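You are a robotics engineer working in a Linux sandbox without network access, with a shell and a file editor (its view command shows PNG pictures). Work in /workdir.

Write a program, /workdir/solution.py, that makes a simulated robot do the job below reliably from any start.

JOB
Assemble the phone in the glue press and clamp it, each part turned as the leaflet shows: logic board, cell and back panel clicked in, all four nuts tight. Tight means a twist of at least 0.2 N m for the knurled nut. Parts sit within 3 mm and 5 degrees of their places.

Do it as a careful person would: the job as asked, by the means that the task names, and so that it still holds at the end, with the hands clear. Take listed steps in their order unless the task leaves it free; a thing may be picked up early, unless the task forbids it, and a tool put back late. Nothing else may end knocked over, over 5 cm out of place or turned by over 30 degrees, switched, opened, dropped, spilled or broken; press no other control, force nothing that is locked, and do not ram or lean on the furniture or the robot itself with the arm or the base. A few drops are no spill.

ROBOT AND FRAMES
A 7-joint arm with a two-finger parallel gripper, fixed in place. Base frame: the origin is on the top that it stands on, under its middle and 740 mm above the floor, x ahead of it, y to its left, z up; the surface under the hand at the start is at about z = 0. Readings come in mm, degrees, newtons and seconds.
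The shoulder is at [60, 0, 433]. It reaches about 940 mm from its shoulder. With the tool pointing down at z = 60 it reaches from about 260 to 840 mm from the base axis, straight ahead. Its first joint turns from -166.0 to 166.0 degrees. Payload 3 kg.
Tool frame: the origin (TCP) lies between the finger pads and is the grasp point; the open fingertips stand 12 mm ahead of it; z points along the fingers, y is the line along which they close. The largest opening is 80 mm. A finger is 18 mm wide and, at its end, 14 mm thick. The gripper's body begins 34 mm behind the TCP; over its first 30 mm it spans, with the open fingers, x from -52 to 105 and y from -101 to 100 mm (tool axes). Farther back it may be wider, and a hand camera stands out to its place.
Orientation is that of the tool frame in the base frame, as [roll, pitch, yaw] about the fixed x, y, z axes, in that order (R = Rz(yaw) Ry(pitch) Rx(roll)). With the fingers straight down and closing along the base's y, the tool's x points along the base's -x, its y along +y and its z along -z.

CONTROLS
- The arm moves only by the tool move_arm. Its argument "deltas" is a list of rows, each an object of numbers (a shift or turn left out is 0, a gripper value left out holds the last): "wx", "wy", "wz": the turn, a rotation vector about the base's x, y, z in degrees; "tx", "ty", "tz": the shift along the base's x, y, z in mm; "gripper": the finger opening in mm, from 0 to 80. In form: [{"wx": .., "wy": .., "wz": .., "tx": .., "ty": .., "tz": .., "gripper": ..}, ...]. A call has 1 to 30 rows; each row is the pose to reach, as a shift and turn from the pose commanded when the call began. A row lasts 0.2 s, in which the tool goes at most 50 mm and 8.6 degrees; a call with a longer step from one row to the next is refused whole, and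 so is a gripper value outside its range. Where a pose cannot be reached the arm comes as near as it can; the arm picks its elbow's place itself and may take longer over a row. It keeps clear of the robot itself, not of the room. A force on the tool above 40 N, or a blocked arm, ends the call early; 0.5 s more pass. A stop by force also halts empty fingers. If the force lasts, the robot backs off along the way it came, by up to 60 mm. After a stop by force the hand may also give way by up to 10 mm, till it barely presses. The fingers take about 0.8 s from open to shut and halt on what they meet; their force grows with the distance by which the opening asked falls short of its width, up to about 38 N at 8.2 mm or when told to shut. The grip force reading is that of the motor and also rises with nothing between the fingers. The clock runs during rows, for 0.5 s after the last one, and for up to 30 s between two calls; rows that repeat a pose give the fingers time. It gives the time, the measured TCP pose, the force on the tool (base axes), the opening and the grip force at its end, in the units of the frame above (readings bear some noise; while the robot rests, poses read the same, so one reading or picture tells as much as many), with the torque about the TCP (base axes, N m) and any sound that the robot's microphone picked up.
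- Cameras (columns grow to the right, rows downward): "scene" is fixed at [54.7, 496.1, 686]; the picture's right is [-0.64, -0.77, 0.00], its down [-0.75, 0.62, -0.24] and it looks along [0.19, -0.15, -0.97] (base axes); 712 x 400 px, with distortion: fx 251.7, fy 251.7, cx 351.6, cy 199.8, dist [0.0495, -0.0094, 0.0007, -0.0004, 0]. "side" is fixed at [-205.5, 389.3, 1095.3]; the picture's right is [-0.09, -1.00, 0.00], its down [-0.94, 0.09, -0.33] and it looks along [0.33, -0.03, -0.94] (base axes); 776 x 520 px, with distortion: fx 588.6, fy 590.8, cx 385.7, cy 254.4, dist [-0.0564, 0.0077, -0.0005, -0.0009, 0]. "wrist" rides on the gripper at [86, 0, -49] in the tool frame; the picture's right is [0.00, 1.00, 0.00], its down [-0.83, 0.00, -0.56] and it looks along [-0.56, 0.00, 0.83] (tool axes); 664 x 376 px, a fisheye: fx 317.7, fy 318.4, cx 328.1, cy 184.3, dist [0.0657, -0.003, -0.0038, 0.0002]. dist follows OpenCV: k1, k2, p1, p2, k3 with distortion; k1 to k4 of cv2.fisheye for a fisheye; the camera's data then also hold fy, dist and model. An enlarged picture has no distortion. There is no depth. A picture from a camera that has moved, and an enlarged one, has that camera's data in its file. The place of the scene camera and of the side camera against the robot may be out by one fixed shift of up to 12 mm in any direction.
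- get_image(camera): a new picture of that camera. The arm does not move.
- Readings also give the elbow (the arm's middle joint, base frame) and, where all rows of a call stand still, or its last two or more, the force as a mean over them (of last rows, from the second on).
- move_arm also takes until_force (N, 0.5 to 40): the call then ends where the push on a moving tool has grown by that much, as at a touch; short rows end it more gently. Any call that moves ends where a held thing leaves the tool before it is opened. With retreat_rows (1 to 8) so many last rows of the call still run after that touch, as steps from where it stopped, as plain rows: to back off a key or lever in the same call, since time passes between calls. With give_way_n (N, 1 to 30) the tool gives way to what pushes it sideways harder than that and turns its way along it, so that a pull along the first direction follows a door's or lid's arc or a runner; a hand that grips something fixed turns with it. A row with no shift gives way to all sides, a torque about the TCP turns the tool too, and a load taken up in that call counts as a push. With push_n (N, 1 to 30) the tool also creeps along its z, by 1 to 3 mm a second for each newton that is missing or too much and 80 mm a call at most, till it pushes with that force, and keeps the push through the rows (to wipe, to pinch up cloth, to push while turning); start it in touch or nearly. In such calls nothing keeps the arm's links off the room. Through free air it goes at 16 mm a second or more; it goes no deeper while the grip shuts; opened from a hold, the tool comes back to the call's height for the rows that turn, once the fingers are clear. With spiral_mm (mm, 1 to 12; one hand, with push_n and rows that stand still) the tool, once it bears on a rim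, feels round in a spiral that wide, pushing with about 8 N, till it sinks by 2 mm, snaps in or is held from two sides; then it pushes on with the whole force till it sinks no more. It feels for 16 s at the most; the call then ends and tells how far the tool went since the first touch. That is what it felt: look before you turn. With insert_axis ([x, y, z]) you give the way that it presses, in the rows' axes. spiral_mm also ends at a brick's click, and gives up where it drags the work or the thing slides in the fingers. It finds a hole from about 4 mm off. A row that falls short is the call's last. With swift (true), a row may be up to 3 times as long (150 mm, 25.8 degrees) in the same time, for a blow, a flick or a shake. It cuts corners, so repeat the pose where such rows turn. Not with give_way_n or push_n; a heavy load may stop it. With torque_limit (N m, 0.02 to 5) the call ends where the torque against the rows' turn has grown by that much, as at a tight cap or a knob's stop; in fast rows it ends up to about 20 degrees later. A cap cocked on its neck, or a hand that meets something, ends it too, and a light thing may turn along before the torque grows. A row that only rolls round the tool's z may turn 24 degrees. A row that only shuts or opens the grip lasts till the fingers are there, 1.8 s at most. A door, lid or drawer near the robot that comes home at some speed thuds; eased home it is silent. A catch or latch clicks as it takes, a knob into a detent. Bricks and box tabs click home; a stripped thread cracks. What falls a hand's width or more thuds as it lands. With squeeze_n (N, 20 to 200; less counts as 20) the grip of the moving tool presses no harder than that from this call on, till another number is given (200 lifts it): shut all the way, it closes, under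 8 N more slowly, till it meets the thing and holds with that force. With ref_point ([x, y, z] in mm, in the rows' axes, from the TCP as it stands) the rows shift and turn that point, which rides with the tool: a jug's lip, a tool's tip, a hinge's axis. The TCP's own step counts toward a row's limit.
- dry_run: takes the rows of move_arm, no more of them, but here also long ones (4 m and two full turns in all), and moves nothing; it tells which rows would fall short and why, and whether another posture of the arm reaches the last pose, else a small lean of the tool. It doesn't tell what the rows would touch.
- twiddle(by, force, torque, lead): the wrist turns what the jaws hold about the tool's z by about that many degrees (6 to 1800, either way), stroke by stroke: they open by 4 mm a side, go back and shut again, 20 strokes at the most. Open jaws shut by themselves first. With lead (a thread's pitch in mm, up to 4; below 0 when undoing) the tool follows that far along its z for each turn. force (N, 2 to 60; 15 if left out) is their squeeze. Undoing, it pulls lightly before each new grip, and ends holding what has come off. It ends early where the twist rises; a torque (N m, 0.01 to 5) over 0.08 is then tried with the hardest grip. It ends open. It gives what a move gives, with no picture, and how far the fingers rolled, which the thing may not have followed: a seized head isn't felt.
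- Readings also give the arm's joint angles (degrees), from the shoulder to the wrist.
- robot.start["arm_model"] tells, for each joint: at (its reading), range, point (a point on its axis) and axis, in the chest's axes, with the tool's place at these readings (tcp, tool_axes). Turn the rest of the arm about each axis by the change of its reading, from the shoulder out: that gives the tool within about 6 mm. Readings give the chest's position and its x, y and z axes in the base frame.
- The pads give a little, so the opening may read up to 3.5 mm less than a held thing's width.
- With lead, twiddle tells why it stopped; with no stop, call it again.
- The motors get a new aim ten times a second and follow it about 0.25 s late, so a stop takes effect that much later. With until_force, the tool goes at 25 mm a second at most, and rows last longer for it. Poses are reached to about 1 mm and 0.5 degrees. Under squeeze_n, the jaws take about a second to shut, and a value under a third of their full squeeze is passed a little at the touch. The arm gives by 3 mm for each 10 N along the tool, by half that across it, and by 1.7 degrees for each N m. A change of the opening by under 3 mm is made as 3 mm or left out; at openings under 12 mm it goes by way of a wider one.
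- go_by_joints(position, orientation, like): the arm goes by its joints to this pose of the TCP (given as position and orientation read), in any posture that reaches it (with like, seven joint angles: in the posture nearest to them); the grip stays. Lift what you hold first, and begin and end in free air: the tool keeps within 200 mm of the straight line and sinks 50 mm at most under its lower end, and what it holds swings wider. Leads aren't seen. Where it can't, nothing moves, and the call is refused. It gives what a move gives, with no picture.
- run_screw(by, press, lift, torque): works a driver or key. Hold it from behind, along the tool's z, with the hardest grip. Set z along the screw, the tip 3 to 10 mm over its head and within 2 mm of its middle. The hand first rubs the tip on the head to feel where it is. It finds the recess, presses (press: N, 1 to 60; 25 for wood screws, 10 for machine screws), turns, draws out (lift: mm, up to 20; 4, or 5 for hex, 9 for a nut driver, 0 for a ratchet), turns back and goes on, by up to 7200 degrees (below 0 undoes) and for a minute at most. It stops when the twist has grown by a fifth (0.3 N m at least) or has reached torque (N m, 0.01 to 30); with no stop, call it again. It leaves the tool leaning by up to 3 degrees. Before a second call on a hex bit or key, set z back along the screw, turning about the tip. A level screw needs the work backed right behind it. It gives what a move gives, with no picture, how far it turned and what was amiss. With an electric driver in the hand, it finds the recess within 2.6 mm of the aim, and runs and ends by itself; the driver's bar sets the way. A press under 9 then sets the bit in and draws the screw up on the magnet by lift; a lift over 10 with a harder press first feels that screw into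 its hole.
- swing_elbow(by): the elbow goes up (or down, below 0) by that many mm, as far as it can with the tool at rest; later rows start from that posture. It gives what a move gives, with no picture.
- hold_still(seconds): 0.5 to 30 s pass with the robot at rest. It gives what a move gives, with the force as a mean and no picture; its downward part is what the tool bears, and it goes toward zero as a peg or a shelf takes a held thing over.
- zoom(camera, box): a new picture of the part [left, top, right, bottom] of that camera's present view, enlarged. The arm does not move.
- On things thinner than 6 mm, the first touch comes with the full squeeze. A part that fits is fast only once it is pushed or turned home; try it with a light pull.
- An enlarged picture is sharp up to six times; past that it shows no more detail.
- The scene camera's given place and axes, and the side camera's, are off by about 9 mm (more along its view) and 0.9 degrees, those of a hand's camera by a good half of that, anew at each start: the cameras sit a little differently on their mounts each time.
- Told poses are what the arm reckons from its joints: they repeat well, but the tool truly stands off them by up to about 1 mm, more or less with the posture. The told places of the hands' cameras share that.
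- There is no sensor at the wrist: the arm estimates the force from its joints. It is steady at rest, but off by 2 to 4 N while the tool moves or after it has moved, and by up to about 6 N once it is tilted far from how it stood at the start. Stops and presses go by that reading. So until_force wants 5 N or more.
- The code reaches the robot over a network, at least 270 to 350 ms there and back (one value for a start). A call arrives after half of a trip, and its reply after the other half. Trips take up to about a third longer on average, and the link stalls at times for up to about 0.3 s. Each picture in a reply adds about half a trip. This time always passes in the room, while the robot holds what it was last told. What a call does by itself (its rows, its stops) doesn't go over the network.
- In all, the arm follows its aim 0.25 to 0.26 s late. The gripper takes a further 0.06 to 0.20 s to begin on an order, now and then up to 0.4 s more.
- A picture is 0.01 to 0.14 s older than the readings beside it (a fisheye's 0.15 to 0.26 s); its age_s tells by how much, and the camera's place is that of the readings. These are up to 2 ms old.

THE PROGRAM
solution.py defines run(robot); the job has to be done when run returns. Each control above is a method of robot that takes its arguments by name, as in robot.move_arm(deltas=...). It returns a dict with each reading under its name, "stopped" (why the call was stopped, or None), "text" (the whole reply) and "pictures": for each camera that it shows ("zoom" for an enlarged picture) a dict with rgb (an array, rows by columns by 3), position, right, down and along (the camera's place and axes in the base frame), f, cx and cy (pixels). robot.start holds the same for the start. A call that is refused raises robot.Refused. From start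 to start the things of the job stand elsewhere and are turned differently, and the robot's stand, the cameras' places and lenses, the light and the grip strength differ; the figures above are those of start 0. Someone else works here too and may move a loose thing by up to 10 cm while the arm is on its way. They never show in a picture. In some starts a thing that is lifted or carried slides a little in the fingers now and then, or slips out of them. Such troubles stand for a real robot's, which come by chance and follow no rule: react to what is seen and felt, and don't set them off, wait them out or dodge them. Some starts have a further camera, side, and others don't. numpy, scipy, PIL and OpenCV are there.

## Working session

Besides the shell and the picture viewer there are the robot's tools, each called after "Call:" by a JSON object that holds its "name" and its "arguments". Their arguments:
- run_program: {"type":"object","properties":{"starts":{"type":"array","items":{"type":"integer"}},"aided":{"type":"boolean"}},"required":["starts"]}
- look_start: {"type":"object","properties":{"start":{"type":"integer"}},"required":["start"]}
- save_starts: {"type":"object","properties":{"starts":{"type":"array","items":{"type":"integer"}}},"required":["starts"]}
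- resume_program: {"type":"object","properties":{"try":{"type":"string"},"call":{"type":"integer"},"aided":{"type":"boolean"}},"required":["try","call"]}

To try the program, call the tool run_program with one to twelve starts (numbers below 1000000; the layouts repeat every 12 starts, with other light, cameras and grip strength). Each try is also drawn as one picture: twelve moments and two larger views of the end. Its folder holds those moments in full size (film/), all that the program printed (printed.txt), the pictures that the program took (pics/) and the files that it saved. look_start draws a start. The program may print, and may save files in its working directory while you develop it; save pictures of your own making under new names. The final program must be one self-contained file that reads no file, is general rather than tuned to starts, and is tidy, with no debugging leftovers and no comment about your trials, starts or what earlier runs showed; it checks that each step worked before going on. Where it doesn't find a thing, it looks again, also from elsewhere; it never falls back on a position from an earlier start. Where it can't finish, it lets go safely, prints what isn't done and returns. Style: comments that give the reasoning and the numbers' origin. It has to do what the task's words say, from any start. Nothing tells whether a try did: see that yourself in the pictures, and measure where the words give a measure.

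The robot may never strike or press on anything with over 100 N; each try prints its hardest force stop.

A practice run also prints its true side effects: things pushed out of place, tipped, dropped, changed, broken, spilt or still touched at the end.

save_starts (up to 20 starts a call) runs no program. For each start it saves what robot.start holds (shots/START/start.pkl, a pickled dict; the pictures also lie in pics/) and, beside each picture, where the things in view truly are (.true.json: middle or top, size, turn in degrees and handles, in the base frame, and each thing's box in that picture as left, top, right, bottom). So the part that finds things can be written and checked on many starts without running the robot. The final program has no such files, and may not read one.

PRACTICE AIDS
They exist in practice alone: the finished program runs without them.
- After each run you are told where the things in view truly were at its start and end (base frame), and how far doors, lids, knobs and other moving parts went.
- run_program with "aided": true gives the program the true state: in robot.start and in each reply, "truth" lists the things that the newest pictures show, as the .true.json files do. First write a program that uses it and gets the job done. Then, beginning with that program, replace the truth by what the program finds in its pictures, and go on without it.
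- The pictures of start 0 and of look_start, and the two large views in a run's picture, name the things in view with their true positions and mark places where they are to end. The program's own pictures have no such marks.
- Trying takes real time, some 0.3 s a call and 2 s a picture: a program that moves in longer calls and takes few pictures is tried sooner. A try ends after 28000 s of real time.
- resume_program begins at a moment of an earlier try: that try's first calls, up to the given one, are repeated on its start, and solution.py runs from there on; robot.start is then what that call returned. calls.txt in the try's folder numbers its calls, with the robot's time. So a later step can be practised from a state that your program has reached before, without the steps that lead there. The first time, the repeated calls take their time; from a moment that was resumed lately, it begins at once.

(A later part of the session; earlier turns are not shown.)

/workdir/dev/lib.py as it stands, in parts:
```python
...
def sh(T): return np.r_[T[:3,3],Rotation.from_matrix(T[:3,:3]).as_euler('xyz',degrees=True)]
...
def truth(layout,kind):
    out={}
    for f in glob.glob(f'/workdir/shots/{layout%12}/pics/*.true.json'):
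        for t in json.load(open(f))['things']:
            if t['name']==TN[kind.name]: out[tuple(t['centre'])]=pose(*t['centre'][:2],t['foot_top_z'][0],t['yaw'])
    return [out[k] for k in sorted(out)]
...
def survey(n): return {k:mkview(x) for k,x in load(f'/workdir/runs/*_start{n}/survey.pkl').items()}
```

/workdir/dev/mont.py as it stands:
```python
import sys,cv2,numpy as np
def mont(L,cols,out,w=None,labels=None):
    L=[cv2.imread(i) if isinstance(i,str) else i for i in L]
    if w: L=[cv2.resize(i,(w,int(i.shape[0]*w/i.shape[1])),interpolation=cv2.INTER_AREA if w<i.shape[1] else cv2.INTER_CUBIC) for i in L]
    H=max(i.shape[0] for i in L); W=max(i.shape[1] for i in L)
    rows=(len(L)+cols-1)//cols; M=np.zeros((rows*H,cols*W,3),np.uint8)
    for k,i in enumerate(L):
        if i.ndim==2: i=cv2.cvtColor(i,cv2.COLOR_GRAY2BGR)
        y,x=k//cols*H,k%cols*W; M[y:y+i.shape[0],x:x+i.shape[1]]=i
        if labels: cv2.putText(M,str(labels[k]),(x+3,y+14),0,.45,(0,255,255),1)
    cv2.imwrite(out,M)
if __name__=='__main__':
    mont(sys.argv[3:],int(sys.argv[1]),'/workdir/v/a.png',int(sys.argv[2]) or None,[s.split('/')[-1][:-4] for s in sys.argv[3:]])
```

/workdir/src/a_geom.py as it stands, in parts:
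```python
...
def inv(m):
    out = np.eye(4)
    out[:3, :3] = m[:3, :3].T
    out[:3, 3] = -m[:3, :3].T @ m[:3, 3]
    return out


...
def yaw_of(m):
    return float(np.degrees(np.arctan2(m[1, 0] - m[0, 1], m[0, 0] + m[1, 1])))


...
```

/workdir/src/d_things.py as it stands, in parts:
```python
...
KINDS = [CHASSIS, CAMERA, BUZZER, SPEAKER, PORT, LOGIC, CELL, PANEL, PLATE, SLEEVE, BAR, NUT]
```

```bash
cd /workdir && cat src/f_find.py src/g_room.py src/h_pilot.py
```

```text
# ----------------------------------------------------------------------------
# Searching a picture for a kind of thing.
# ----------------------------------------------------------------------------


def chroma(rgb):
    """Colours as complex numbers: the angle is the hue, the size the saturation."""
    r, g, b = np.moveaxis(np.asarray(rgb, np.float32), -1, 0)
    return (r - (g + b) / 2 + 0.866j * (g - b)) / (r + g + b + 40)


def likeness(seen, colour):
    """How well chromas fit a paint, 0 to 1. Glare pales a colour, and a cast shifts it by up to 0.05."""
    want = complex(chroma(colour))
    if abs(want) < 0.01:
        return np.exp(-np.abs(seen / 0.12) ** 2)
    turned = seen * abs(want) / want
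    pale = np.maximum(0.55 * abs(want) - turned.real, 0) / (0.03 + 0.12 * abs(want))
    loud = np.maximum(turned.real - 2 * abs(want), 0) / 0.05
    return np.exp(-pale ** 2 - loud ** 2 - (turned.imag / (0.05 + 0.3 * np.abs(turned.real))) ** 2)


def patch_points(outline):
    low, high = outline.min(0), outline.max(0)
    return np.stack(np.meshgrid(*np.linspace(low, high, 6).T), -1).reshape(-1, 2)


def paint_match(kind, place, view, screen=None):
    """How well the picture shows the thing's colours where it is thought to be; None if it can't tell."""
    marks = []
    for outline, colour in kind.paint:
        points = apply(place, at_height(patch_points(outline), kind.top - 0.5))
        points = points[view.shows(points, screen)]
        if len(points) > 8:
            marks.append(likeness(chroma(sample(view.rgb, view.project(points))), colour).mean())
    return float(np.exp(np.log(np.array(marks) + 0.05).mean()) / 1.05) if marks else None


def edge_field(tones):
    """Per pixel, the edge's doubled direction as a complex number whose size nears 1 for a clear edge."""
    gx, gy = (cv2.Sobel(tones, cv2.CV_32F, *order) / 8 for order in ((1, 0), (0, 1)))
    strength = (gx * gx + gy * gy).sum(2) + 0.02 ** 2
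    field = np.dstack([(gx * gx - gy * gy).sum(2) / strength, 2 * (gx * gy).sum(2) / strength])
    return cv2.GaussianBlur(field, (0, 0), 0.7).view(np.complex64)[..., 0]


def from_above(view, middle, extent, height, cell):
    """The picture redrawn on a level square: the pixels' places, their tones, and which of them it shows."""
    ticks = np.arange(-extent / 2, extent / 2, cell)
    grid = np.dstack(np.meshgrid(middle[0] + ticks, middle[1] + ticks, [height]))
    uv = view.project(grid)
    blur = round(max(0.6, 0.5 * cell * view.scale(np.r_[middle[:2], height])), 1)
    return grid, cv2.GaussianBlur(sample(view.tones(blur), uv), (0, 0), 0.5), view.inside(uv)


def peaks(score, apart, most, least):
    score = score.copy()
    for _ in range(most):
        row, column = np.unravel_index(score.argmax(), score.shape)
        if score[row, column] < least:
            return
        yield float(score[row, column]), (row, column)
        cv2.circle(score, (int(column), int(row)), int(apart), 0, -1)


def search(kind, view, middle, extent, level, most=4):
    """Scores and poses of likely upright things at about that level, in a square round the middle.

    The picture is redrawn in the plane of the thing's top, and where it has the thing's main
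    colour it is matched with the thing's edges at every turn.
    """
    cell = np.clip(kind.radius / 20, 0.7, 4)        # mm to a pixel: each thing is drawn at about one size
    half = int(kind.radius / cell) + 2
    grid, tones, shown = from_above(view, middle, extent, level + kind.top, cell)
    outline, colour = kind.paint[0]
    coloured = cv2.GaussianBlur(np.float32(likeness(chroma(np.exp(tones) - 40), colour) * shown), (0, 0), 0.8)
    coloured = cv2.dilate(coloured, np.ones((2 * int(norm(outline.mean(0)) / cell) + 3,) * 2, np.uint8))
    rows, columns = np.nonzero(coloured > 0.3)
    if not len(rows):
        return []
    crop = np.s_[max(rows.min() - half, 0):rows.max() + half, max(columns.min() - half, 0):columns.max() + half]
    grid, coloured, field = grid[crop], coloured[crop], edge_field(tones[crop]) * shown[crop]
    padded = [fft.next_fast_len(n + half) for n in field.shape]
    spectrum = fft.fft2(field, padded)
    points, along = kind.shape.seen(UP * 1e5, cell / 2)
    flat = np.abs(points[:, 2] - kind.top) < (5.5 if kind is CHASSIS else 3)
    edges, normals = points[flat, :2] @ (1, 1j) / cell, -(along[flat, :2] @ (1, 1j)) ** 2
    best, best_yaw = np.zeros(field.shape), np.zeros(field.shape)
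    for yaw in np.arange(0, kind.period or 1, min(10, 130 / half)):      # the rim moves by 2.3 pixels a step
        turn = np.exp(1j * np.radians(yaw))
        kernel = np.zeros(padded, np.complex64)
        np.add.at(kernel, (np.rint((edges * turn).imag).astype(int), np.rint((edges * turn).real).astype(int)),
                  normals * turn ** 2 / len(edges))
        score = fft.ifft2(spectrum * fft.fft2(kernel).conj()).real[:len(best), :best.shape[1]]
        best_yaw[score > best] = yaw
        best = np.maximum(best, score)
    return [(score, pose(*grid[at][:2], level, best_yaw[at]))
            for score, at in peaks(best * coloured, 0.6 * min(kind.size[:2]) / cell, most, 0.15)]


def find_leaflet(view, press):
    """The leaflet's pose, by its four edges, and how clear the faintest of them is. It faces the press's +y side."""
    field = edge_field(view.tones(2.5)).view(np.float32).reshape(*view.rgb.shape[:2], 2)
    share = np.linspace(-0.45, 0.45, 16)[:, None]
    middles = np.array([(0, 0, 0), (0, 0, 306), (-210, 0, 153), (210, 0, 153)], float)[:, None]
    along = np.array([(420, 0, 0), (420, 0, 0), (0, 0, 306), (0, 0, 306)], float)[:, None]
    shifts = np.dstack(np.meshgrid(np.arange(-160, 160, 4), np.arange(120, 300, 4), [0])).reshape(-1, 1, 1, 3)
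    best = (0, None)
    for yaw in np.arange(-25, 25.1, 1.5):
        leaning = pose(yaw=yaw) @ SHEET
        points = apply(press, apply(leaning, middles + share * along) + shifts)
        uv, n = view.normals(points, unit(along) @ (press @ leaning)[:3, :3].T)
        seen = sample(field, uv)
        edges = ((seen[..., 0] * (n[..., 0] ** 2 - n[..., 1] ** 2) + 2 * seen[..., 1] * n[..., 0] * n[..., 1])
                 * view.inside(uv)).mean(2)
        score = edges.mean(1) + edges.min(1)
        k = score.argmax()
        best = max(best, (score[k] / 2, press @ pose(*shifts[k, 0, 0], yaw)), key=lambda b: b[0])
    return best


def find_press(view, middle, extent):
    """The press's pose, either way round, and the share of its edges that the picture bears out."""
    found = [fit(PRESS.shape, place, [view], (5, 5, 5, 0.5, 0.5, 1.5), enough=0.92, tries=12)
             for score, place in search(PRESS, view, middle, extent, 0, 2) if score > 0.25]
    return max(found, key=lambda f: f[1], default=(None, 0))


def examine(kind, guess, views, screen, spread=(3, 3, 5, 1, 1, 4)):
    """The pose of a thing near the guess, whichever way it is turned or tipped, and how sure that is, 0 to 1."""
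    views = [view for view in views if view.shows(apply(guess, [(0, 0, kind.top)]), screen, 10)[0]]

    def judge(start, spread, tries):
        place, support = fit(kind.shape, start, views, spread, screen, 0.75, tries)
        paints = [m for m in (paint_match(kind, place, view, screen) for view in views) if m is not None]
        return place, support * max(paints, default=0.5) ** 0.5       # glare can wash out any one view

    def surest(found):
        return max(found, key=lambda f: f[1])

    if not views:
        return guess, 0.0
    best = surest(judge(guess @ pose(yaw=yaw), spread, 3) for yaw in ((0, 180) if kind.period == 360 else (0,)))
    if 0.15 < best[1] < 0.7:
        middle, loose = UP * kind.top / 2, (3, 3, 4, 10, 10, 5)
        upright = pose(*apply(best[0], middle), yaw_of(best[0]))
        tipped = surest(judge(upright @ twist(turn=pose(yaw=yaw)[:3, 0] * tip) @ twist(-middle), loose, 1)
                        for tip in ((15,) if kind.period else (22, 48)) for yaw in range(0, 360, 45))
        tipped = surest([tipped, judge(tipped[0], loose, 5)])
        if tipped[1] > best[1] + 0.05:
            return tipped
    return best


def sightings(kind, views, screen):
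    """Places where the views may show such a thing, the surest first."""
    hits = []
    for view in views:
        middle, extent = view.field()
        for score, place in search(kind, view, middle, extent, 16 if kind.period else 4, kind.count + 3):
            if score > 0.25 and view.shows(apply(place, [(0, 0, kind.top)]), screen, 10)[0]:
                hits.append((score, place))
    found = []
    for score, guess in sorted(hits, key=lambda hit: -hit[0]):
        fresh = all(norm(guess[:2, 3] - place[:2, 3]) > 0.6 * min(kind.size[:2]) for _, place in found)
        if fresh and len(found) < kind.count + 3:
            place, sure = examine(kind, guess, views, screen)
            found.append((sure * score ** 0.5, place))
    return sorted(found, key=lambda f: -f[0])


def is_bare(view, spot, radius):
    """Whether the picture shows no edge within the radius."""
    grid, tones, shown = from_above(view, spot, 2 * radius, 0, 2)
    return shown.all() and np.abs(edge_field(tones)).max() < 0.3
# ----------------------------------------------------------------------------
# Where the arm can go: its joints' limits, and what stands in the room.
# ----------------------------------------------------------------------------


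class Chain:
    """The arm's kinematics, for many postures at once."""

    def __init__(self, start):
        model, chest, tool = start["arm_model"], np.eye(4), np.eye(4)
        chest[:3, :3], chest[:3, 3] = np.transpose(start["chest axes"]), start["chest position"]
        tool[:3, :3], tool[:3, 3] = Rotation.from_matrix(np.transpose(model["tool_axes"])).as_matrix(), model["tcp"]
        self.tool, self.points = chest @ tool, apply(chest, model["point"])
        self.axes = unit(np.array(model["axis"]) @ chest[:3, :3].T)
        self.at = np.array(model["at"], float)
        self.low, self.high = np.array(model["range"], float).T
        self.shoulder = self.points[0]

    def forward(self, joints):
        """The tool's poses, and a point and the direction of each joint's axis."""
        m = np.tile(np.eye(4), (len(joints), 1, 1))
        points, axes = [], []
        for point, axis, angle in zip(self.points, self.axes, np.radians(joints - self.at).T):
            points.append(m[:, :3, :3] @ point + m[:, :3, 3])
            axes.append(m[:, :3, :3] @ axis)
            k = np.zeros((4, 4))
            k[:3, :3], k[:3, 3] = np.cross(np.eye(3), axis), np.cross(point, axis)
            m = m @ (np.eye(4) + np.sin(angle)[:, None, None] * k + (1 - np.cos(angle))[:, None, None] * (k @ k))
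        return m @ self.tool, np.stack(points, 1), np.stack(axes, 1)

    def guess(self, goals):
        """Postures with the elbow up, from which the goals are near."""
        out = goals[:, :2, 3] - 200 * goals[:, :2, 2] - self.shoulder[:2]
        bearing = np.degrees(np.arctan2(out[:, 1], out[:, 0]))
        yaw = np.degrees(np.arctan2(goals[:, 0, 1], -goals[:, 1, 1]))       # of the camera's side, reversed
        middle = (self.low[6] + self.high[6]) / 2
        joints = np.tile([0.0, 35, 0, 120, 0, 25, 0], (len(goals), 1))
        joints[:, 0], joints[:, 6] = bearing, wrap(bearing - yaw - middle) + middle
        return joints

    def solve(self, goals, seeds=None):
        """Postures for the goals by damped least squares, and which of them get there."""
        goals = np.array(goals)
        joints = self.guess(goals) if seeds is None else np.array(np.broadcast_to(seeds, (len(goals), 7)), float)
        low, high = self.low + 2, self.high - 2
        ease = np.tile([1, 1, 0.02, 1, 1, 1, 1.0], (len(goals), 1))         # joint 3 swings the elbow aside
        for _ in range(40):
            tool, points, axes = self.forward(joints)
            miss = np.c_[(goals[:, :3, 3] - tool[:, :3, 3]) / 300,
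                         Rotation.from_matrix(goals[:, :3, :3] @ tool[:, :3, :3].transpose(0, 2, 1)).as_rotvec()]
            there = np.abs(miss).max(1) < 1e-3
            if there.all():
                break
            rates = np.dstack([np.cross(axes, tool[:, None, :3, 3] - points) / 300, axes])
            free = ease
            for _ in range(2):      # the second time without the joints that push against their ends
                eased = rates * free[..., None]
                step = (eased @ np.linalg.solve(rates.transpose(0, 2, 1) @ eased + 4e-4 * np.eye(6), miss[..., None]))
                step = np.degrees(step[..., 0])
                free = ease * ~((joints <= low) & (step < 0) | (joints >= high) & (step > 0))
            joints = np.clip(joints + step / np.maximum(1, np.abs(step).max(1, keepdims=True) / 25), low, high)
        return joints, there

    def strain(self, joints):
        """A cost for postures near a joint's end, or with the elbow swung aside."""
        room = np.minimum(joints - self.low, self.high - joints)
        return (np.maximum(0, 1 - room / [20, 10, 20, 12, 20, 12, 30]) ** 2).sum(-1) * 4 + np.abs(joints[..., 2]) / 30

    def balls(self, joints):
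        """Middles and radii of balls that take in the forearm and the wrist."""
        tool, points, axes = (a[0] for a in self.forward(np.array([joints])))
        middles = np.vstack([points[4] - np.outer([0, 80, 160, 240], axes[4]), points[4] + np.outer([-60, 60], axes[5]),
                             apply(tool, [(0, 0, -240), (0, 0, -195), (0, 0, -150), (55, 0, -125), (-55, 0, -125)])])
        return middles, np.array([55, 60, 60, 60, 50, 50, 45, 50, 48, 35, 35.0])


def finger_skin():
    """A finger with its pad at y = 0: 14 mm thick at the tip, 26 mm from 35 mm behind it."""
    points = skin((-9, 0, -34), (9, 20, TIP), 2.5)
    return points * np.c_[np.interp(points[:, 2], (-23, TIP), (10.5 / 9, 1)),
                          np.interp(points[:, 2], (-23, TIP), (26.4 / 20, 14.3 / 20)), np.ones(len(points))]


FINGER = finger_skin()
BODY = np.vstack([skin((-32, -101, -34), (32, 101, -34), 5), skin((-32, -101, -100), (32, 101, -34), 12),
                  skin((32, -15, -75), (105, 15, -36), 8)])        # the last is the camera on its bracket


def stand_shape():
    """The table, and the robot's own mount: a plate on a foot, the arm's column, and a post."""
    s = Shape().prism(rect(4000, 4000), -100, 0, "").prism(rect(335, 347, -20.5, 46.5), 0, 100, "")
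    s.prism(circle(145, 60, 0, 12), 100, 520, "").prism(rect(150, 190, -15), 100, 240, "")
    return s.prism(circle(100, -150, 175, 8), 100, 1200, "")


SHEET = twist(turn=(-28.2, 0, 0))      # the leaflet, 420 x 306 mm, leans back so on its easel
LEAFLET = Shape().add(Shape().prism(rect(420, 2, 0, 1), 0, 306), SHEET)
EASEL = Shape().add(Shape().prism(np.array([(-2, 0), (175, 0), (175, 275), (143, 275)]), -214, 214, ""),
                    twist(turn=np.full(3, 120 / 3 ** 0.5)), False)


class Thing:
    def __init__(self, kind, place):
        self.kind, self.place = kind, place
        self.seat = None        # its place in the press, once it is built in

    @property
    def middle(self):
        return apply(self.place, (0, 0, self.kind.top / 2))


class Room:
    def __init__(self, start):
        self.chain = Chain(start)
        self.stand = stand_shape()
        self.beyond = Shape().prism(rect(4000, 4000), 0, 300, "")       # till the leaflet is found, keep above it
        self.press = None
        self.things = []

    def obstacles(self, without=None):
        s = Shape().add(self.stand, edges=False).add(self.beyond, edges=False)
        if self.press is not None:
            s.add(PRESS.shape, self.press, False)
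        for thing in self.things:
            if thing is not without:
                s.add(thing.kind.shape if thing.kind is CHASSIS else thing.kind.hull, thing.place, False)
        return s

    def slack(self, obstacles, tool, gap, joints=None, load=None):
        """The least room round the hand, the forearm and a load (points in the tool frame).

        The farther from the fingertips, the more is kept spare.
        """
        fingers = np.vstack([(FINGER + (0, gap / 2, 0)) * (1, side, 1) for side in (1, -1)]) + (0, jaw_middle(gap), 0)
        least = min(obstacles.least(apply(tool, fingers)), obstacles.least(apply(tool, BODY)) - 1.5)
        if load is not None:
            least = min(least, obstacles.least(apply(tool, load)))
        if joints is not None:
            middles, radii = self.chain.balls(joints)
            least = min(least, (obstacles.distance(middles) - radii).min() - 5)
        return least
# ----------------------------------------------------------------------------
# Getting about: routes through the joints' space, and places to look from.
# ----------------------------------------------------------------------------


class Trouble(Exception):
    """A step did not work."""


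class Pilot:
    def __init__(self, arm, room):
        self.arm, self.room, self.chain = arm, room, room.chain
        self.held = None        # the thing in the fingers
        self.hold = None        # its pose in the tool frame

    def ranked(self, tools, costs, seeds=None):
        """The numbers and postures of the poses that the arm reaches, the cheapest first."""
        joints, there = self.chain.solve(tools, seeds)
        costs = costs + self.chain.strain(joints) + np.abs(joints - self.arm.joints).max(1) / 150
        return [(k, joints[k]) for k in np.argsort(costs) if there[k]]

    def vias(self, start, end):
        """Postures about halfway, lifted and drawn in or out, the smallest detour first."""
        ends = self.chain.forward(np.array([start, end]))[0][:, :3, 3]
        middle = (start + end) / 2
        tool = self.chain.forward(middle[None])[0][0]
        out = np.r_[tool[:2, 3] - self.chain.shoulder[:2], 0]
        tools = np.array([shifted(tool, unit(out) * (r - norm(out)) + UP * (ends[:, 2].max() + lift - tool[2, 3]))
                          for r in (norm(out), 0.8 * norm(out), 330, 420) for lift in (10, 60, 130, 250)])
        joints, there = self.chain.solve(tools, middle)
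        detour = np.linalg.norm(tools[:, None, :3, 3] - ends, axis=2).sum(1)
        return [joints[k] for k in np.argsort(detour) if there[k]]

    def routes(self, start, end, clear, depth):
        if clear(start, end):
            yield [end]
        for via in self.vias(start, end) if depth else ():
            first = clear(via, via) and next(self.routes(start, via, clear, depth - 1), None)
            second = first and next(self.routes(via, end, clear, depth - 1), None)
            if second:
                yield first + second

    def travel(self, goal, joints):
        """Go to the pose, in that posture, round all that is known to be in the way."""
        arm, obstacles = self.arm, self.room.obstacles(self.held)
        load = apply(self.hold, self.held.kind.skin) if self.held else None
        refused = []

        def slacks(postures):
            tools = self.chain.forward(postures)[0]
            return (self.room.slack(obstacles, tool, arm.gap, q, load) for tool, q in zip(tools, postures))

        def clear(a, b):
            share = np.linspace(0, 1, int(np.abs(b - a).max() / 3) + 2)[:, None]
            postures = a + (b - a) * share
            path = self.chain.forward(postures)[0][:, :3, 3]
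            # go_by_joints refuses to stray by 200 mm or to sink by 50.
            stray = np.linalg.norm(path - path[0] - (path[-1] - path[0]) * share, axis=1).max()
            return (stray < 170 and path[:, 2].min() > min(path[0, 2], path[-1, 2]) - 40
                    and not any(np.allclose(np.r_[a, b], leg, atol=1) for leg in refused)
                    and all(slack >= spare for slack in slacks(postures)))

        for _ in range(5):
            start = arm.joints
            spare = min(9, *slacks(np.array([start, joints]))) - 1
            route = next((r for depth in (0, 1, 2) for r in self.routes(start, joints, clear, depth)), [])
            for stop in route:
                leg = np.r_[arm.joints, stop]
                if not arm.go_by_joints(goal if stop is joints else self.chain.forward(stop[None])[0][0], stop):
                    if arm.reply["stopped"]:
                        raise Trouble("stopped on the way: " + arm.reply["stopped"])
                    refused.append(leg)
                    break
            else:
                return bool(route)
        return False

    def go_to_first(self, tools, costs, good=lambda tool: True):
        """Travel to the cheapest of the poses that is free."""
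        obstacles, tries = self.room.obstacles(self.held), 0
        for k, joints in self.ranked(tools, costs):
            if good(tools[k]) and self.room.slack(obstacles, tools[k], self.arm.gap, joints) > 12:
                tries += 1
                if self.travel(tools[k], joints):
                    return True
                if tries == 3:
                    break
        return False

    def go_to_see(self, point, distance, slant=0, pitches=(0, 15, 30), cost=lambda tool: 0):
        """Bring the camera to that distance from the point, to look down on it at about that slant."""
        tools, costs = [], []
        for lean, bearing in [(0, 0)] + [(s, b) for s in (15, 30, 45) for b in range(0, 360, 45)]:
            sight = (pose(yaw=bearing) @ twist(turn=(0, lean, 0)))[:3, 2]
            for turned in (hand((0, 0, 0), yaw, pitch) for yaw in range(0, 360, 30) for pitch in pitches):
                camera = turned @ MOUNT
                right, down, along = -sight @ camera[:3, :3]
                # The fingers come into the picture 17 degrees below its middle.
                if abs(right) < 0.4 and -0.6 < down < 0.1:
                    tools.append(shifted(turned, point + distance * sight - camera[:3, 3]))
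                    costs.append(abs(lean - slant) / 10 + 4 * (1 - along) + cost(tools[-1]))
        walls = Shape().add(self.room.stand, edges=False)
        if self.room.press is not None:
            walls.add(self.room.beyond, edges=False)
        in_sight = walls.distance(point[None])[0] < 1
        return self.go_to_first(tools, np.array(costs),
                                lambda tool: in_sight or not walls.hides(point[None], (tool @ MOUNT)[:3, 3])[0])
```

```bash
cd /workdir && cat dev/lib.py dev/s1.py dev/build.py dev/t7.py
```

```text
import sys,pickle,glob,time,json
sys.path.insert(0,'/workdir/dev')
for _f in sorted(glob.glob('/workdir/src/*.py')): exec(compile(open(_f).read(),_f,'exec'))
from mont import mont
from scipy.optimize import least_squares
np.set_printoptions(precision=2,suppress=True,linewidth=170)
def load(f): return pickle.load(open(sorted(glob.glob(f))[-1],'rb'))
def sh(T): return np.r_[T[:3,3],Rotation.from_matrix(T[:3,:3]).as_euler('xyz',degrees=True)]
def over(v,*ov,im=None,col=(0,255,0),step=.5):
    im=v.rgb[:,:,::-1].copy() if im is None else im
    for s,T in ov:
        uv=v.project(apply(T,s.seen(apply(inv(T),v.eye),step)[0])); uv=np.rint(uv[v.inside(uv)]).astype(int); im[uv[:,1],uv[:,0]]=col
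    return im
TN={'chassis':'phone chassis','camera':'rear camera','buzzer':'buzzer motor','speaker':'ringer speaker','port board':'port board','logic board':'logic board','cell':'pouch cell','back panel':'back panel','pressure plate':'pressure plate','bar':'clamp bar','sleeve':'stop sleeve','nut':'knurled nut'}
def truth(layout,kind):
    out={}
    for f in glob.glob(f'/workdir/shots/{layout%12}/pics/*.true.json'):
        for t in json.load(open(f))['things']:
            if t['name']==TN[kind.name]: out[tuple(t['centre'])]=pose(*t['centre'][:2],t['foot_top_z'][0],t['yaw'])
    return [out[k] for k in sorted(out)]
def mkview(d):
    if isinstance(d,list): return [mkview(x) for x in d]
    if not isinstance(d,dict): return d
    v=View.__new__(View); v.__dict__.update(d); v._tones={}; v.hand=Shape(); v.hand.solids=d.get('solids',[]); return v
def survey(n): return {k:mkview(x) for k,x in load(f'/workdir/runs/*_start{n}/survey.pkl').items()}
import pickle,time
np.set_printoptions(precision=2,suppress=True,linewidth=150)
def sh(T): return np.r_[T[:3,3],Rotation.from_matrix(T[:3,:3]).as_euler('xyz',degrees=True)]
def run(robot):
    a=Arm(robot); room=Room(robot.start); pl=Pilot(a,room); out={}
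    a.move(shifted(a.aim,UP*max(0,380-a.aim[2,3])))
    c=sorted([f for p in robot.start['pictures'].values() for f in search(PRESS,View(p),(300,0),1800,0,2)],key=lambda f:-f[0])
    P=c[0][1]
    ok=[pl.go_to_see(P[:3,3],440)]; v=a.look(P[:3,3],320); out['top']=v
    P,s=find_press(v,P[:3,3],320); P=pose(*P[:2,3],0,yaw_of(P))
    m=[sample(v.rgb,v.project(apply(P,at_height(patch_points(rect(5,8,-77*i)),12)))).mean() for i in (1,-1)]; P=P@pose(yaw=180*(m[1]>m[0]))
    t=apply(P,(0,270,135)); ok.append(pl.go_to_see(t,440,15,cost=lambda T:apply(inv(P),(T@MOUNT)[:3,3])[1]/100))
    v=a.look(t,700); out['leaf']=v; s,Lf=find_leaflet(v,P); print('leaflet',round(s,2),sh(inv(P)@Lf),np.round(m))
    room.press=P; room.beyond=Shape().add(EASEL,Lf,False).add(Shape().prism(rect(4000,1000,0,900),0,2000),P,False)
    V=[]; mid=apply(P,(0,0,20)); yaws=[]; Ps=[]; ss=[]
    for d,slant in ((260,15),(200,15),(220,30),(200,15)):
        ok.append(pl.go_to_see(mid,d,slant,(0,),lambda T:-min([abs(wrap(yaw_of(T@np.diag([1,-1,-1,1]))-y)) for y in yaws]+[90])/15))
        yaws.append(yaw_of(a.tcp@np.diag([1,-1,-1,1]))); V.append(a.look(mid,230))
        T,s=find_press(V[-1],mid,260); Ps.append(T@pose(yaw=180*(abs(wrap(yaw_of(T)-yaw_of(P)))>90))); ss.append(s)
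    out['cal']=V
    a.fix,P,e=calibrate(V,Ps); room.press=P; print(np.round(yaws),np.array(ss),sh(P),sh(a.fix),round(e,2))
    out['scan']=[]
    for x,y in [(-400,190),(-400,-80),(-200,-80),(-200,190),(0,190),(0,-80),(200,-80),(200,190),(400,190),(400,-80)]:
        t=apply(P,(x,y,10)); ok.append(pl.go_to_see(t,330,0,(15,30))); out['scan'].append(a.look(t,430))
    print(all(ok))
    def d(v): return [d(u) for u in v] if isinstance(v,list) else {k:x for k,x in dict(v.__dict__,solids=v.hand.solids).items() if k not in('_tones','hand')}
    pickle.dump(dict({k:d(v) for k,v in out.items()},P=P,fix=a.fix,Lf=Lf),open('survey.pkl','wb'))
import glob,sys
src=[open(f).read().rstrip('\n') for f in sorted(glob.glob('/workdir/src/*.py'))]
txt=src[0]
for s in src[1:]: txt+='\n\n\n'+s.lstrip('\n')
for f in sys.argv[1:]: txt+='\n\n\n'+open(f).read()
open('/workdir/solution.py','w').write(txt.rstrip('\n')+'\n')
compile(txt,'s','exec')
exec(open('/workdir/dev/lib.py').read())
out={}
for n in map(int,sys.argv[1:]):
    S=survey(n); P=S['P']; scr=stand_shape(); scr.solids=scr.solids[1:]; scr.add(EASEL,S['Lf'],False).add(PRESS.hull,P,False); t=time.time(); line=''; out[n]={}
    for kind in KINDS:
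        F=sightings(kind,S['scan'],scr); out[n][kind.name]=F; line+=f' {kind.name[:4]}'
        for k,(s,T) in enumerate(F[:kind.count+1]):
            d,U=min(((norm(U[:2,3]-T[:2,3]),U) for U in truth(n,kind)),key=lambda x:x[0])
            if k==kind.count: line+=f'/{s:.2f}'
            else:
                line+=f' {s:.2f}'
                if kind is not NUT and (norm(U[:3,3]-T[:3,3])>2 or abs(wrap(yaw_of(U)-yaw_of(T),kind.period or 1))>3): line+=f'!{(T-U)[:3,3].round()},{yaw_of(inv(U)@T):.0f}'
                if tilt_of(T)>4: line+=f'(t{tilt_of(T):.0f})'
    print(n,round(time.time()-t),line,flush=True)
pickle.dump(out,open(f'/tmp/sight{sys.argv[1]}.pkl','wb'))
```

```bash
cd /workdir && cat dev/p1.py dev/p2.py dev/p3.py; python3 - <<'E'
exec(open('/workdir/dev/lib.py').read())
for n in range(12):
    S=survey(n); P=S['P']
    print(n, sh(P)[[0,1,5]].round())
    line=''
    for k in KINDS:
        for T in truth(n,k):
            U=inv(P)@T
            line+=f' {k.name[:4]}({U[0,3]:.0f},{U[1,3]:.0f},{T[2,3]:.0f},{yaw_of(U):.0f})'
    print('   ',line)
E
```

```text
import pickle
np.set_printoptions(precision=2,suppress=True,linewidth=150)
N=[0]
def save(v,tag,*ov):
    im=v.rgb[:,:,::-1].copy()
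    for sh,T in ov:
        for u in v.project(apply(T,sh.seen(apply(inv(T),v.eye),.5)[0])):
            if v.inside(u): im[int(round(u[1])),int(round(u[0]))]=(0,255,0)
    N[0]+=1; cv2.imwrite(f'v{N[0]:02d}_{tag}.png',im); pickle.dump((v.rgb,v.told,v.camera,v.f,v.centre),open(f'v{N[0]:02d}_{tag}.pkl','wb'))
def sh(T): return np.r_[T[:3,3],Rotation.from_matrix(T[:3,:3]).as_euler('xyz',degrees=True)]
def say(a,tag):
    r=a.reply; t=r['text']; extra=[l for l in t.split('\n') if l.split(':')[0] not in ('mean force','time','position','orientation','ft_force','wrist_torque','finger_gap','grasp_force','joint angles','elbow','chest position','chest axes',"joints allow a turn about the tool's z of")]
    print(tag,'| t',r['time'],'z',r['position'][2],'err',a.tcp[:3,3]-a.aim[:3,3],'F',r['ft_force'],'gap',r['finger_gap'],r['grasp_force'],[e[:60] if e.startswith('stopped in') else e for e in extra])
def like(G):
    b=np.degrees(np.arctan2(G[1,3],G[0,3]-60)); y=np.degrees(np.arctan2(G[1,1],G[0,1]))+90
    return [b,20,0,120,0,40,wrap(b-y+180+45)-45]
def viewpose(p,yaw,d,pitch):
    H=hand((0,0,0),yaw,pitch); C=H@CAMERA; return shifted(H,np.array(p)-C[:3,3]-d*C[:3,2])
def travel(a,G,h=130):
    up=lambda T:shifted(T,UP*max(0,h-T[2,3]))
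    a.move(up(a.aim),rest=0)
    if not a.go_by_joints(up(G),like(G)): print('refused'); a.move(up(G))
    a.move(G)
def calibrate(a,P):
    V=[]; y0=yaw_of(P); c=apply(P,(0,0,20))
    for yaw,d,pitch in[(0,330,0),(-90,220,0),(-90,220,34),(0,200,34),(70,220,20),(0,190,-5)]:
        travel(a,viewpose(c,y0+yaw,d,pitch),200); V.append(a.look(c,230))
    P,s=fit(PRESS,P,V,(10,10,.5,.1,.1,5),(8,6,4,3,2,1.5,1,.6,.5),calibrate=True)
    a.fix=inv(V[0].told)@V[0].camera; print('press',sh(P),s,'fix',sh(a.fix))
    for v in V: save(v,'cal',(PRESS,P))
    return P
TN={'chassis':'phone chassis','camera':'rear camera','buzzer':'buzzer motor','speaker':'ringer speaker','port board':'port board','logic board':'logic board','cell':'pouch cell','back panel':'back panel','pressure plate':'pressure plate','bar':'clamp bar','sleeve':'stop sleeve','nut':'knurled nut'}
import json,glob
def truth(layout,kind):
    out={}
    for f in glob.glob(f'/workdir/shots/{layout}/pics/*.true.json'):
        for t in json.load(open(f))['things']:
            if t['name']==TN[kind]: out[tuple(t['centre'])]=pose(*t['centre'][:2],t['foot_top_z'][0]-.4,t['yaw'])
    return [out[k] for k in sorted(out)]
def screen(a): return Shape().add(finger_screen(a.gap),a.tcp,False)
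def size(kind):
    e=np.array(SHAPES[kind].edges)[:,:3]; return e.max(0)-e.min(0)
def pick(a,kind,T,yaw,off,tip,w,squeeze=None):
    S=SHAPES[kind]; fld=max(size(kind)[:2])*1.3+25
    G=lambda T:pose(*T[:3,3],yaw_of(T))@hand((*off,tip+TIP),yaw)
    travel(a,shifted(G(T),UP*130)); a.grip(min(80,w+30)); v1=a.look(T[:3,3],fld); s1=screen(a)
    T,s=fit(S,T,[v1],(3,3,.1,.2,.2,3),(3,2,1,.6),s1)
    a.move(shifted(G(T),UP*35)); v2=a.look(T[:3,3],fld)
    T1=T; T,s=fit(S,T,[v1,v2],(1,1,.2,.2,.2,2),(1.5,1,.6,.4),screen(a)); print(kind,'at',sh(T),round(s,2),'first',T1[:3,3]-T[:3,3]); save(v2,kind,(S,T))
    a.move(shifted(G(T),UP*10),gap=w+7,rest=3); a.move(G(T),step=4); say(a,' down')
    a.grip(0,**({'squeeze_n':squeeze} if squeeze else {})); say(a,' grip'); H=inv(a.tcp)@T
    a.move(shifted(a.aim,UP*50),step=15)
    return H
def inhand(a,kind,H):
    T0=a.tcp@H; v=a.look(T0[:3,3],max(size(kind)[:2])*1.2+20)
    T,s=fit(SHAPES[kind],T0,[v],(1,1,.1,2,2,2),(2,1.5,1,.6,.4),screen(a)); print(' in hand',sh(inv(T0)@T),round(s,2)); save(v,'held',(SHAPES[kind],T))
    return inv(a.tcp)@T
def settle(a,G):
    c=np.zeros(3)
    for k in range(4):
        a.move(shifted(G,c),step=3,until_force=8); e=a.tcp[:3,3]-G[:3,3]; say(a,f' settle {e}')
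        if a.reply['stopped'] or norm(e[:2])<.25 or k==3: break
        c-=.8*e; a.move(shifted(G,UP*3+c),rest=0)
def place(a,kind,H,P,seat,drop,w,built):
    S=SHAPES[kind]; G=lambda:shifted(P@seat,UP*drop)@inv(H)
    hov=lambda:shifted(G(),UP*(max(35,64-seat[2,3]-drop) if kind in('chassis','bar','sleeve','nut','back panel','pressure plate','cell') else 25))
    a.move(shifted(a.aim,UP*(110-a.aim[2,3])),shifted(G(),UP*(110-G()[2,3])),hov())
    H=inhand(a,kind,H)
    v=a.look(apply(P,seat[:3,3]),150); sc=screen(a).add(S,a.tcp@H,False)
    P0=P; P,s=fit(built,P,[v],(.7,.7,.05,.05,.05,.2),(1.5,1,.6,.4),sc); print(' press',sh(inv(P0)@P),round(s,2)); save(v,'target',(built,P))
    a.move(shifted(G(),UP*(hov()[2,3]-G()[2,3]-3)),rest=0); settle(a,G())
    a.grip(w+3.5); say(a,' open'); a.move(shifted(a.aim,UP*50),step=15,gap=None); a.grip(min(80,w+30))
    return P
def check(a,kind,P,seat,built):
    S=SHAPES[kind]; v=a.look(apply(P,seat[:3,3]),max(size(kind)[:2])*1.3+30)
    T,s=fit(S,P@seat,[v],(1,1,1,3,3,3),(2,1.5,1,.6,.4),screen(a).add(built,P,False)); print(' lies',sh(inv(P@seat)@T),round(s,2)); save(v,'lies',(S,T))
    return T
def click(a,P,at,yaw,f=25):
    H=P@hand((at[0],at[1],at[2]+TIP+5),yaw); a.move(shifted(H,UP*25),gap=0,rest=3); a.move(H)
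    a.move(shifted(H,-UP*8),step=1,until_force=5); say(a,' touch')
    a.move(shifted(a.aim,-UP*12),step=1,until_force=f); say(a,' push'); a.move(shifted(H,UP*40))
def run(robot):
    a=Arm(robot); P=calibrate(a,pose(445,119,0,-135))
    a.fix=a.fix@twist(inv(CAMERA)[:3,:3]@(0,0,-.55)); P=shifted(P,UP*.55); pickle.dump((P,a.fix),open('/workdir/dev/cal.pkl','wb'))
    built=Shape().add(PRESS)
    for kind,xy,z,yaw,off,tip,w,drop in [('chassis',(0,0),15,0,(0,0),3,58,0.3),('buzzer',(-35.25,20),18,-90,(0,-3),2.3,17.2,.6),('camera',(-53,20),18,-90,(0,0),1.7,12.8,11.4),
        ('speaker',(50.8,-16.5),18,-90,(0,0),2.3,17.1,10.8),('port board',(50.8,11.25),18,-90,(0,0),-.3,17.1,13.4),('logic board',(-43,-7.75),18,0,(9.6,6),2.4,20,.5)]:
        H=pick(a,kind,truth(11,kind)[0],yaw,off,tip,w); seat=pose(*xy,z)
        P=place(a,kind,H,P,seat,drop,w,built); check(a,kind,P,seat,built); built.add(SHAPES[kind],seat)
    click(a,P,(-43,-7.75,22.4),0); check(a,kind,P,seat,Shape().add(PRESS))
def run(robot):
    P,fix=pickle.load(open('/workdir/dev/cal.pkl','rb')); robot.start['pictures']=robot.get_image(camera='wrist')['pictures']
    a=Arm(robot); a.fix=fix; k='nut'
    def tr(): return [(t['centre'],t['yaw']) for t in robot.get_image(camera='wrist')['truth'] if t['name']=='knurled nut' and t['centre'][2]>40]
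    H=hand((385.2,125.7,62),yaw_of(a.tcp@np.diag([1,-1,-1,1]))+144); print(tr())
    for s in range(6):
        a.move(H,gap=33); a.grip(0); 
        for j in range(2):
            a.move(a.aim@twist(turn=(0,0,72)),rest=2,torque_limit=.35); print(s,a.reply['time'],a.reply['wrist_torque'],a.reply['ft_force'],a.tcp[2,3],a.joints[6],a.reply['stopped'],a.reply.get("heard")); 
            if a.reply['stopped']: break
        a.grip(33); print(tr())
0 [232. 400. -90.]
     chas(-255,20,16,13) came(-259,-135,16,13) buzz(-200,-121,16,13) spea(-271,-81,16,13) port(-214,-63,16,13) logi(-328,-146,16,13) cell(-403,-153,16,13) back(-409,-16,16,13) pres(209,120,16,0) slee(72,-166,0,-125) slee(114,65,0,-122) slee(276,68,8,-134) slee(475,95,0,-133) bar(240,-3,16,0) bar(170,-3,16,0) nut(159,-180,0,102)
1 [ 447.  119. -135.]
     chas(-240,93,16,-3) came(-289,-56,16,-3) buzz(-229,-59,16,-3) spea(-286,-1,16,-3) port(-226,1,16,-3) logi(-359,-46,16,-3) cell(-432,-32,16,-3) back(-400,101,16,-3) pres(210,120,16,-0) slee(394,80,8,-142) slee(459,262,0,72) slee(422,247,0,-152) slee(80,168,0,174) bar(240,-4,16,-0) bar(170,-4,16,-0) nut(-17,-120,0,-178)
2 [ 451. -228. -180.]
     chas(-200,91,16,6) came(-224,-62,16,6) buzz(-165,-56,16,6) spea(-230,-8,16,6) port(-171,4,16,6) logi(-294,-65,16,6) cell(-370,-62,16,6) back(-359,75,16,6) pres(212,121,16,-0) slee(339,137,8,-52) slee(260,309,0,165) slee(66,-149,0,-106) slee(60,-99,0,-95) bar(241,-2,16,-0) bar(171,-2,16,-0) nut(242,193,0,-148)
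3 [ 447.  120. -135.]
     chas(-237,4,16,-11) came(-307,-134,16,-11) buzz(-248,-147,16,-11) spea(-295,-81,16,-11) port(-236,-88,16,-11) logi(-374,-115,16,-11) cell(-445,-90,16,-11) back(-394,37,16,-11) pres(211,120,16,-0) slee(293,-27,8,160) slee(9,-128,0,20) slee(357,309,0,-111) slee(87,184,0,-79) bar(241,-4,16,-0) bar(171,-3,16,-0) nut(513,102,0,-100)
4 [ 399. -232.  180.]
     chas(-258,109,16,21) came(-242,-46,16,21) buzz(-186,-25,16,21) spea(-261,5,16,21) port(-207,31,16,21) logi(-309,-66,16,21) cell(-383,-83,16,21) back(-407,52,16,21) pres(238,117,16,0) slee(230,194,0,96) slee(125,-107,0,-124) slee(57,186,0,144) slee(-14,132,0,27) bar(267,-6,16,0) bar(197,-5,16,0) nut(186,-157,0,-178)
5 [ 447.  120. -135.]
     chas(-285,104,16,21) came(-269,-50,16,21) buzz(-212,-28,16,21) spea(-288,2,16,21) port(-234,28,16,21) logi(-335,-70,16,21) cell(-409,-88,16,21) back(-435,46,16,21) pres(209,125,16,-1) slee(251,-147,0,80) slee(269,20,8,177) slee(295,75,8,-19) slee(276,207,0,160) bar(237,1,16,-1) bar(168,2,16,-1) nut(136,-158,0,-30)
6 [ 446.  120. -135.]
     chas(-264,128,16,24) came(-240,-24,16,24) buzz(-186,-1,16,24) spea(-262,26,16,24) port(-210,54,16,24) logi(-307,-48,16,24) cell(-379,-70,16,24) back(-410,64,16,24) pres(200,107,16,2) slee(473,79,0,96) slee(207,204,0,91) slee(67,110,0,43) slee(86,154,0,68) bar(234,-15,16,2) bar(164,-18,16,2) nut(346,115,7,-68)
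7 [ 232. -201.  -90.]
     chas(-243,138,16,-3) came(-293,-10,16,-3) buzz(-233,-13,16,-3) spea(-290,45,16,-3) port(-229,47,16,-3) logi(-362,-1,16,-3) cell(-437,15,16,-3) back(-403,148,16,-3) pres(259,23,16,-15) slee(233,-52,8,149) slee(95,96,0,-166) slee(44,160,0,-118) slee(358,179,0,124) bar(257,-104,16,-15) bar(189,-85,16,-15) nut(505,184,0,-12)
8 [ 231. -100.  -90.]
     chas(-218,140,16,10) came(-233,-15,16,10) buzz(-173,-5,16,10) spea(-242,40,16,10) port(-183,54,16,10) logi(-302,-21,16,10) cell(-378,-24,16,10) back(-376,113,16,10) pres(204,11,16,-5) slee(288,9,8,-50) slee(414,174,0,20) slee(-35,181,0,57) slee(419,267,0,137) bar(224,-114,16,-5) bar(155,-108,16,-5) nut(443,88,0,-93)
9 [ 453. -228.  180.]
     chas(-260,38,16,14) came(-263,-117,16,14) buzz(-205,-102,16,14) spea(-276,-64,16,14) port(-219,-45,16,14) logi(-332,-129,16,14) cell(-407,-137,16,14) back(-415,-0,16,14) pres(212,124,16,0) slee(489,-23,0,-16) slee(-14,157,0,30) slee(-42,-145,0,-124) slee(-63,122,0,58) bar(243,1,16,0) bar(173,1,16,0) nut(434,294,0,104)
10 [ 449. -231.  180.]
     chas(-197,31,16,-3) came(-243,-117,16,-3) buzz(-184,-119,16,-3) spea(-241,-62,16,-3) port(-181,-60,16,-3) logi(-313,-108,16,-3) cell(-388,-96,16,-3) back(-356,39,16,-3) pres(249,107,16,-2) slee(316,-36,8,-136) slee(112,55,0,-143) slee(107,98,0,-68) slee(70,146,0,-118) bar(275,-17,16,-2) bar(205,-15,16,-2) nut(155,-150,0,141)
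11 [ 446.  120. -135.]
     chas(-206,23,16,-0) came(-247,-127,16,-0) buzz(-187,-127,16,-0) spea(-247,-72,16,-0) port(-187,-67,16,-0) logi(-317,-122,16,-0) cell(-392,-112,16,-0) back(-366,23,16,-0) pres(210,121,16,-0) slee(77,-111,0,57) slee(135,-50,8,32) slee(232,172,0,147) slee(29,137,0,156) bar(240,-3,16,-0) bar(170,-3,16,-0) nut(410,169,-2,81)
```

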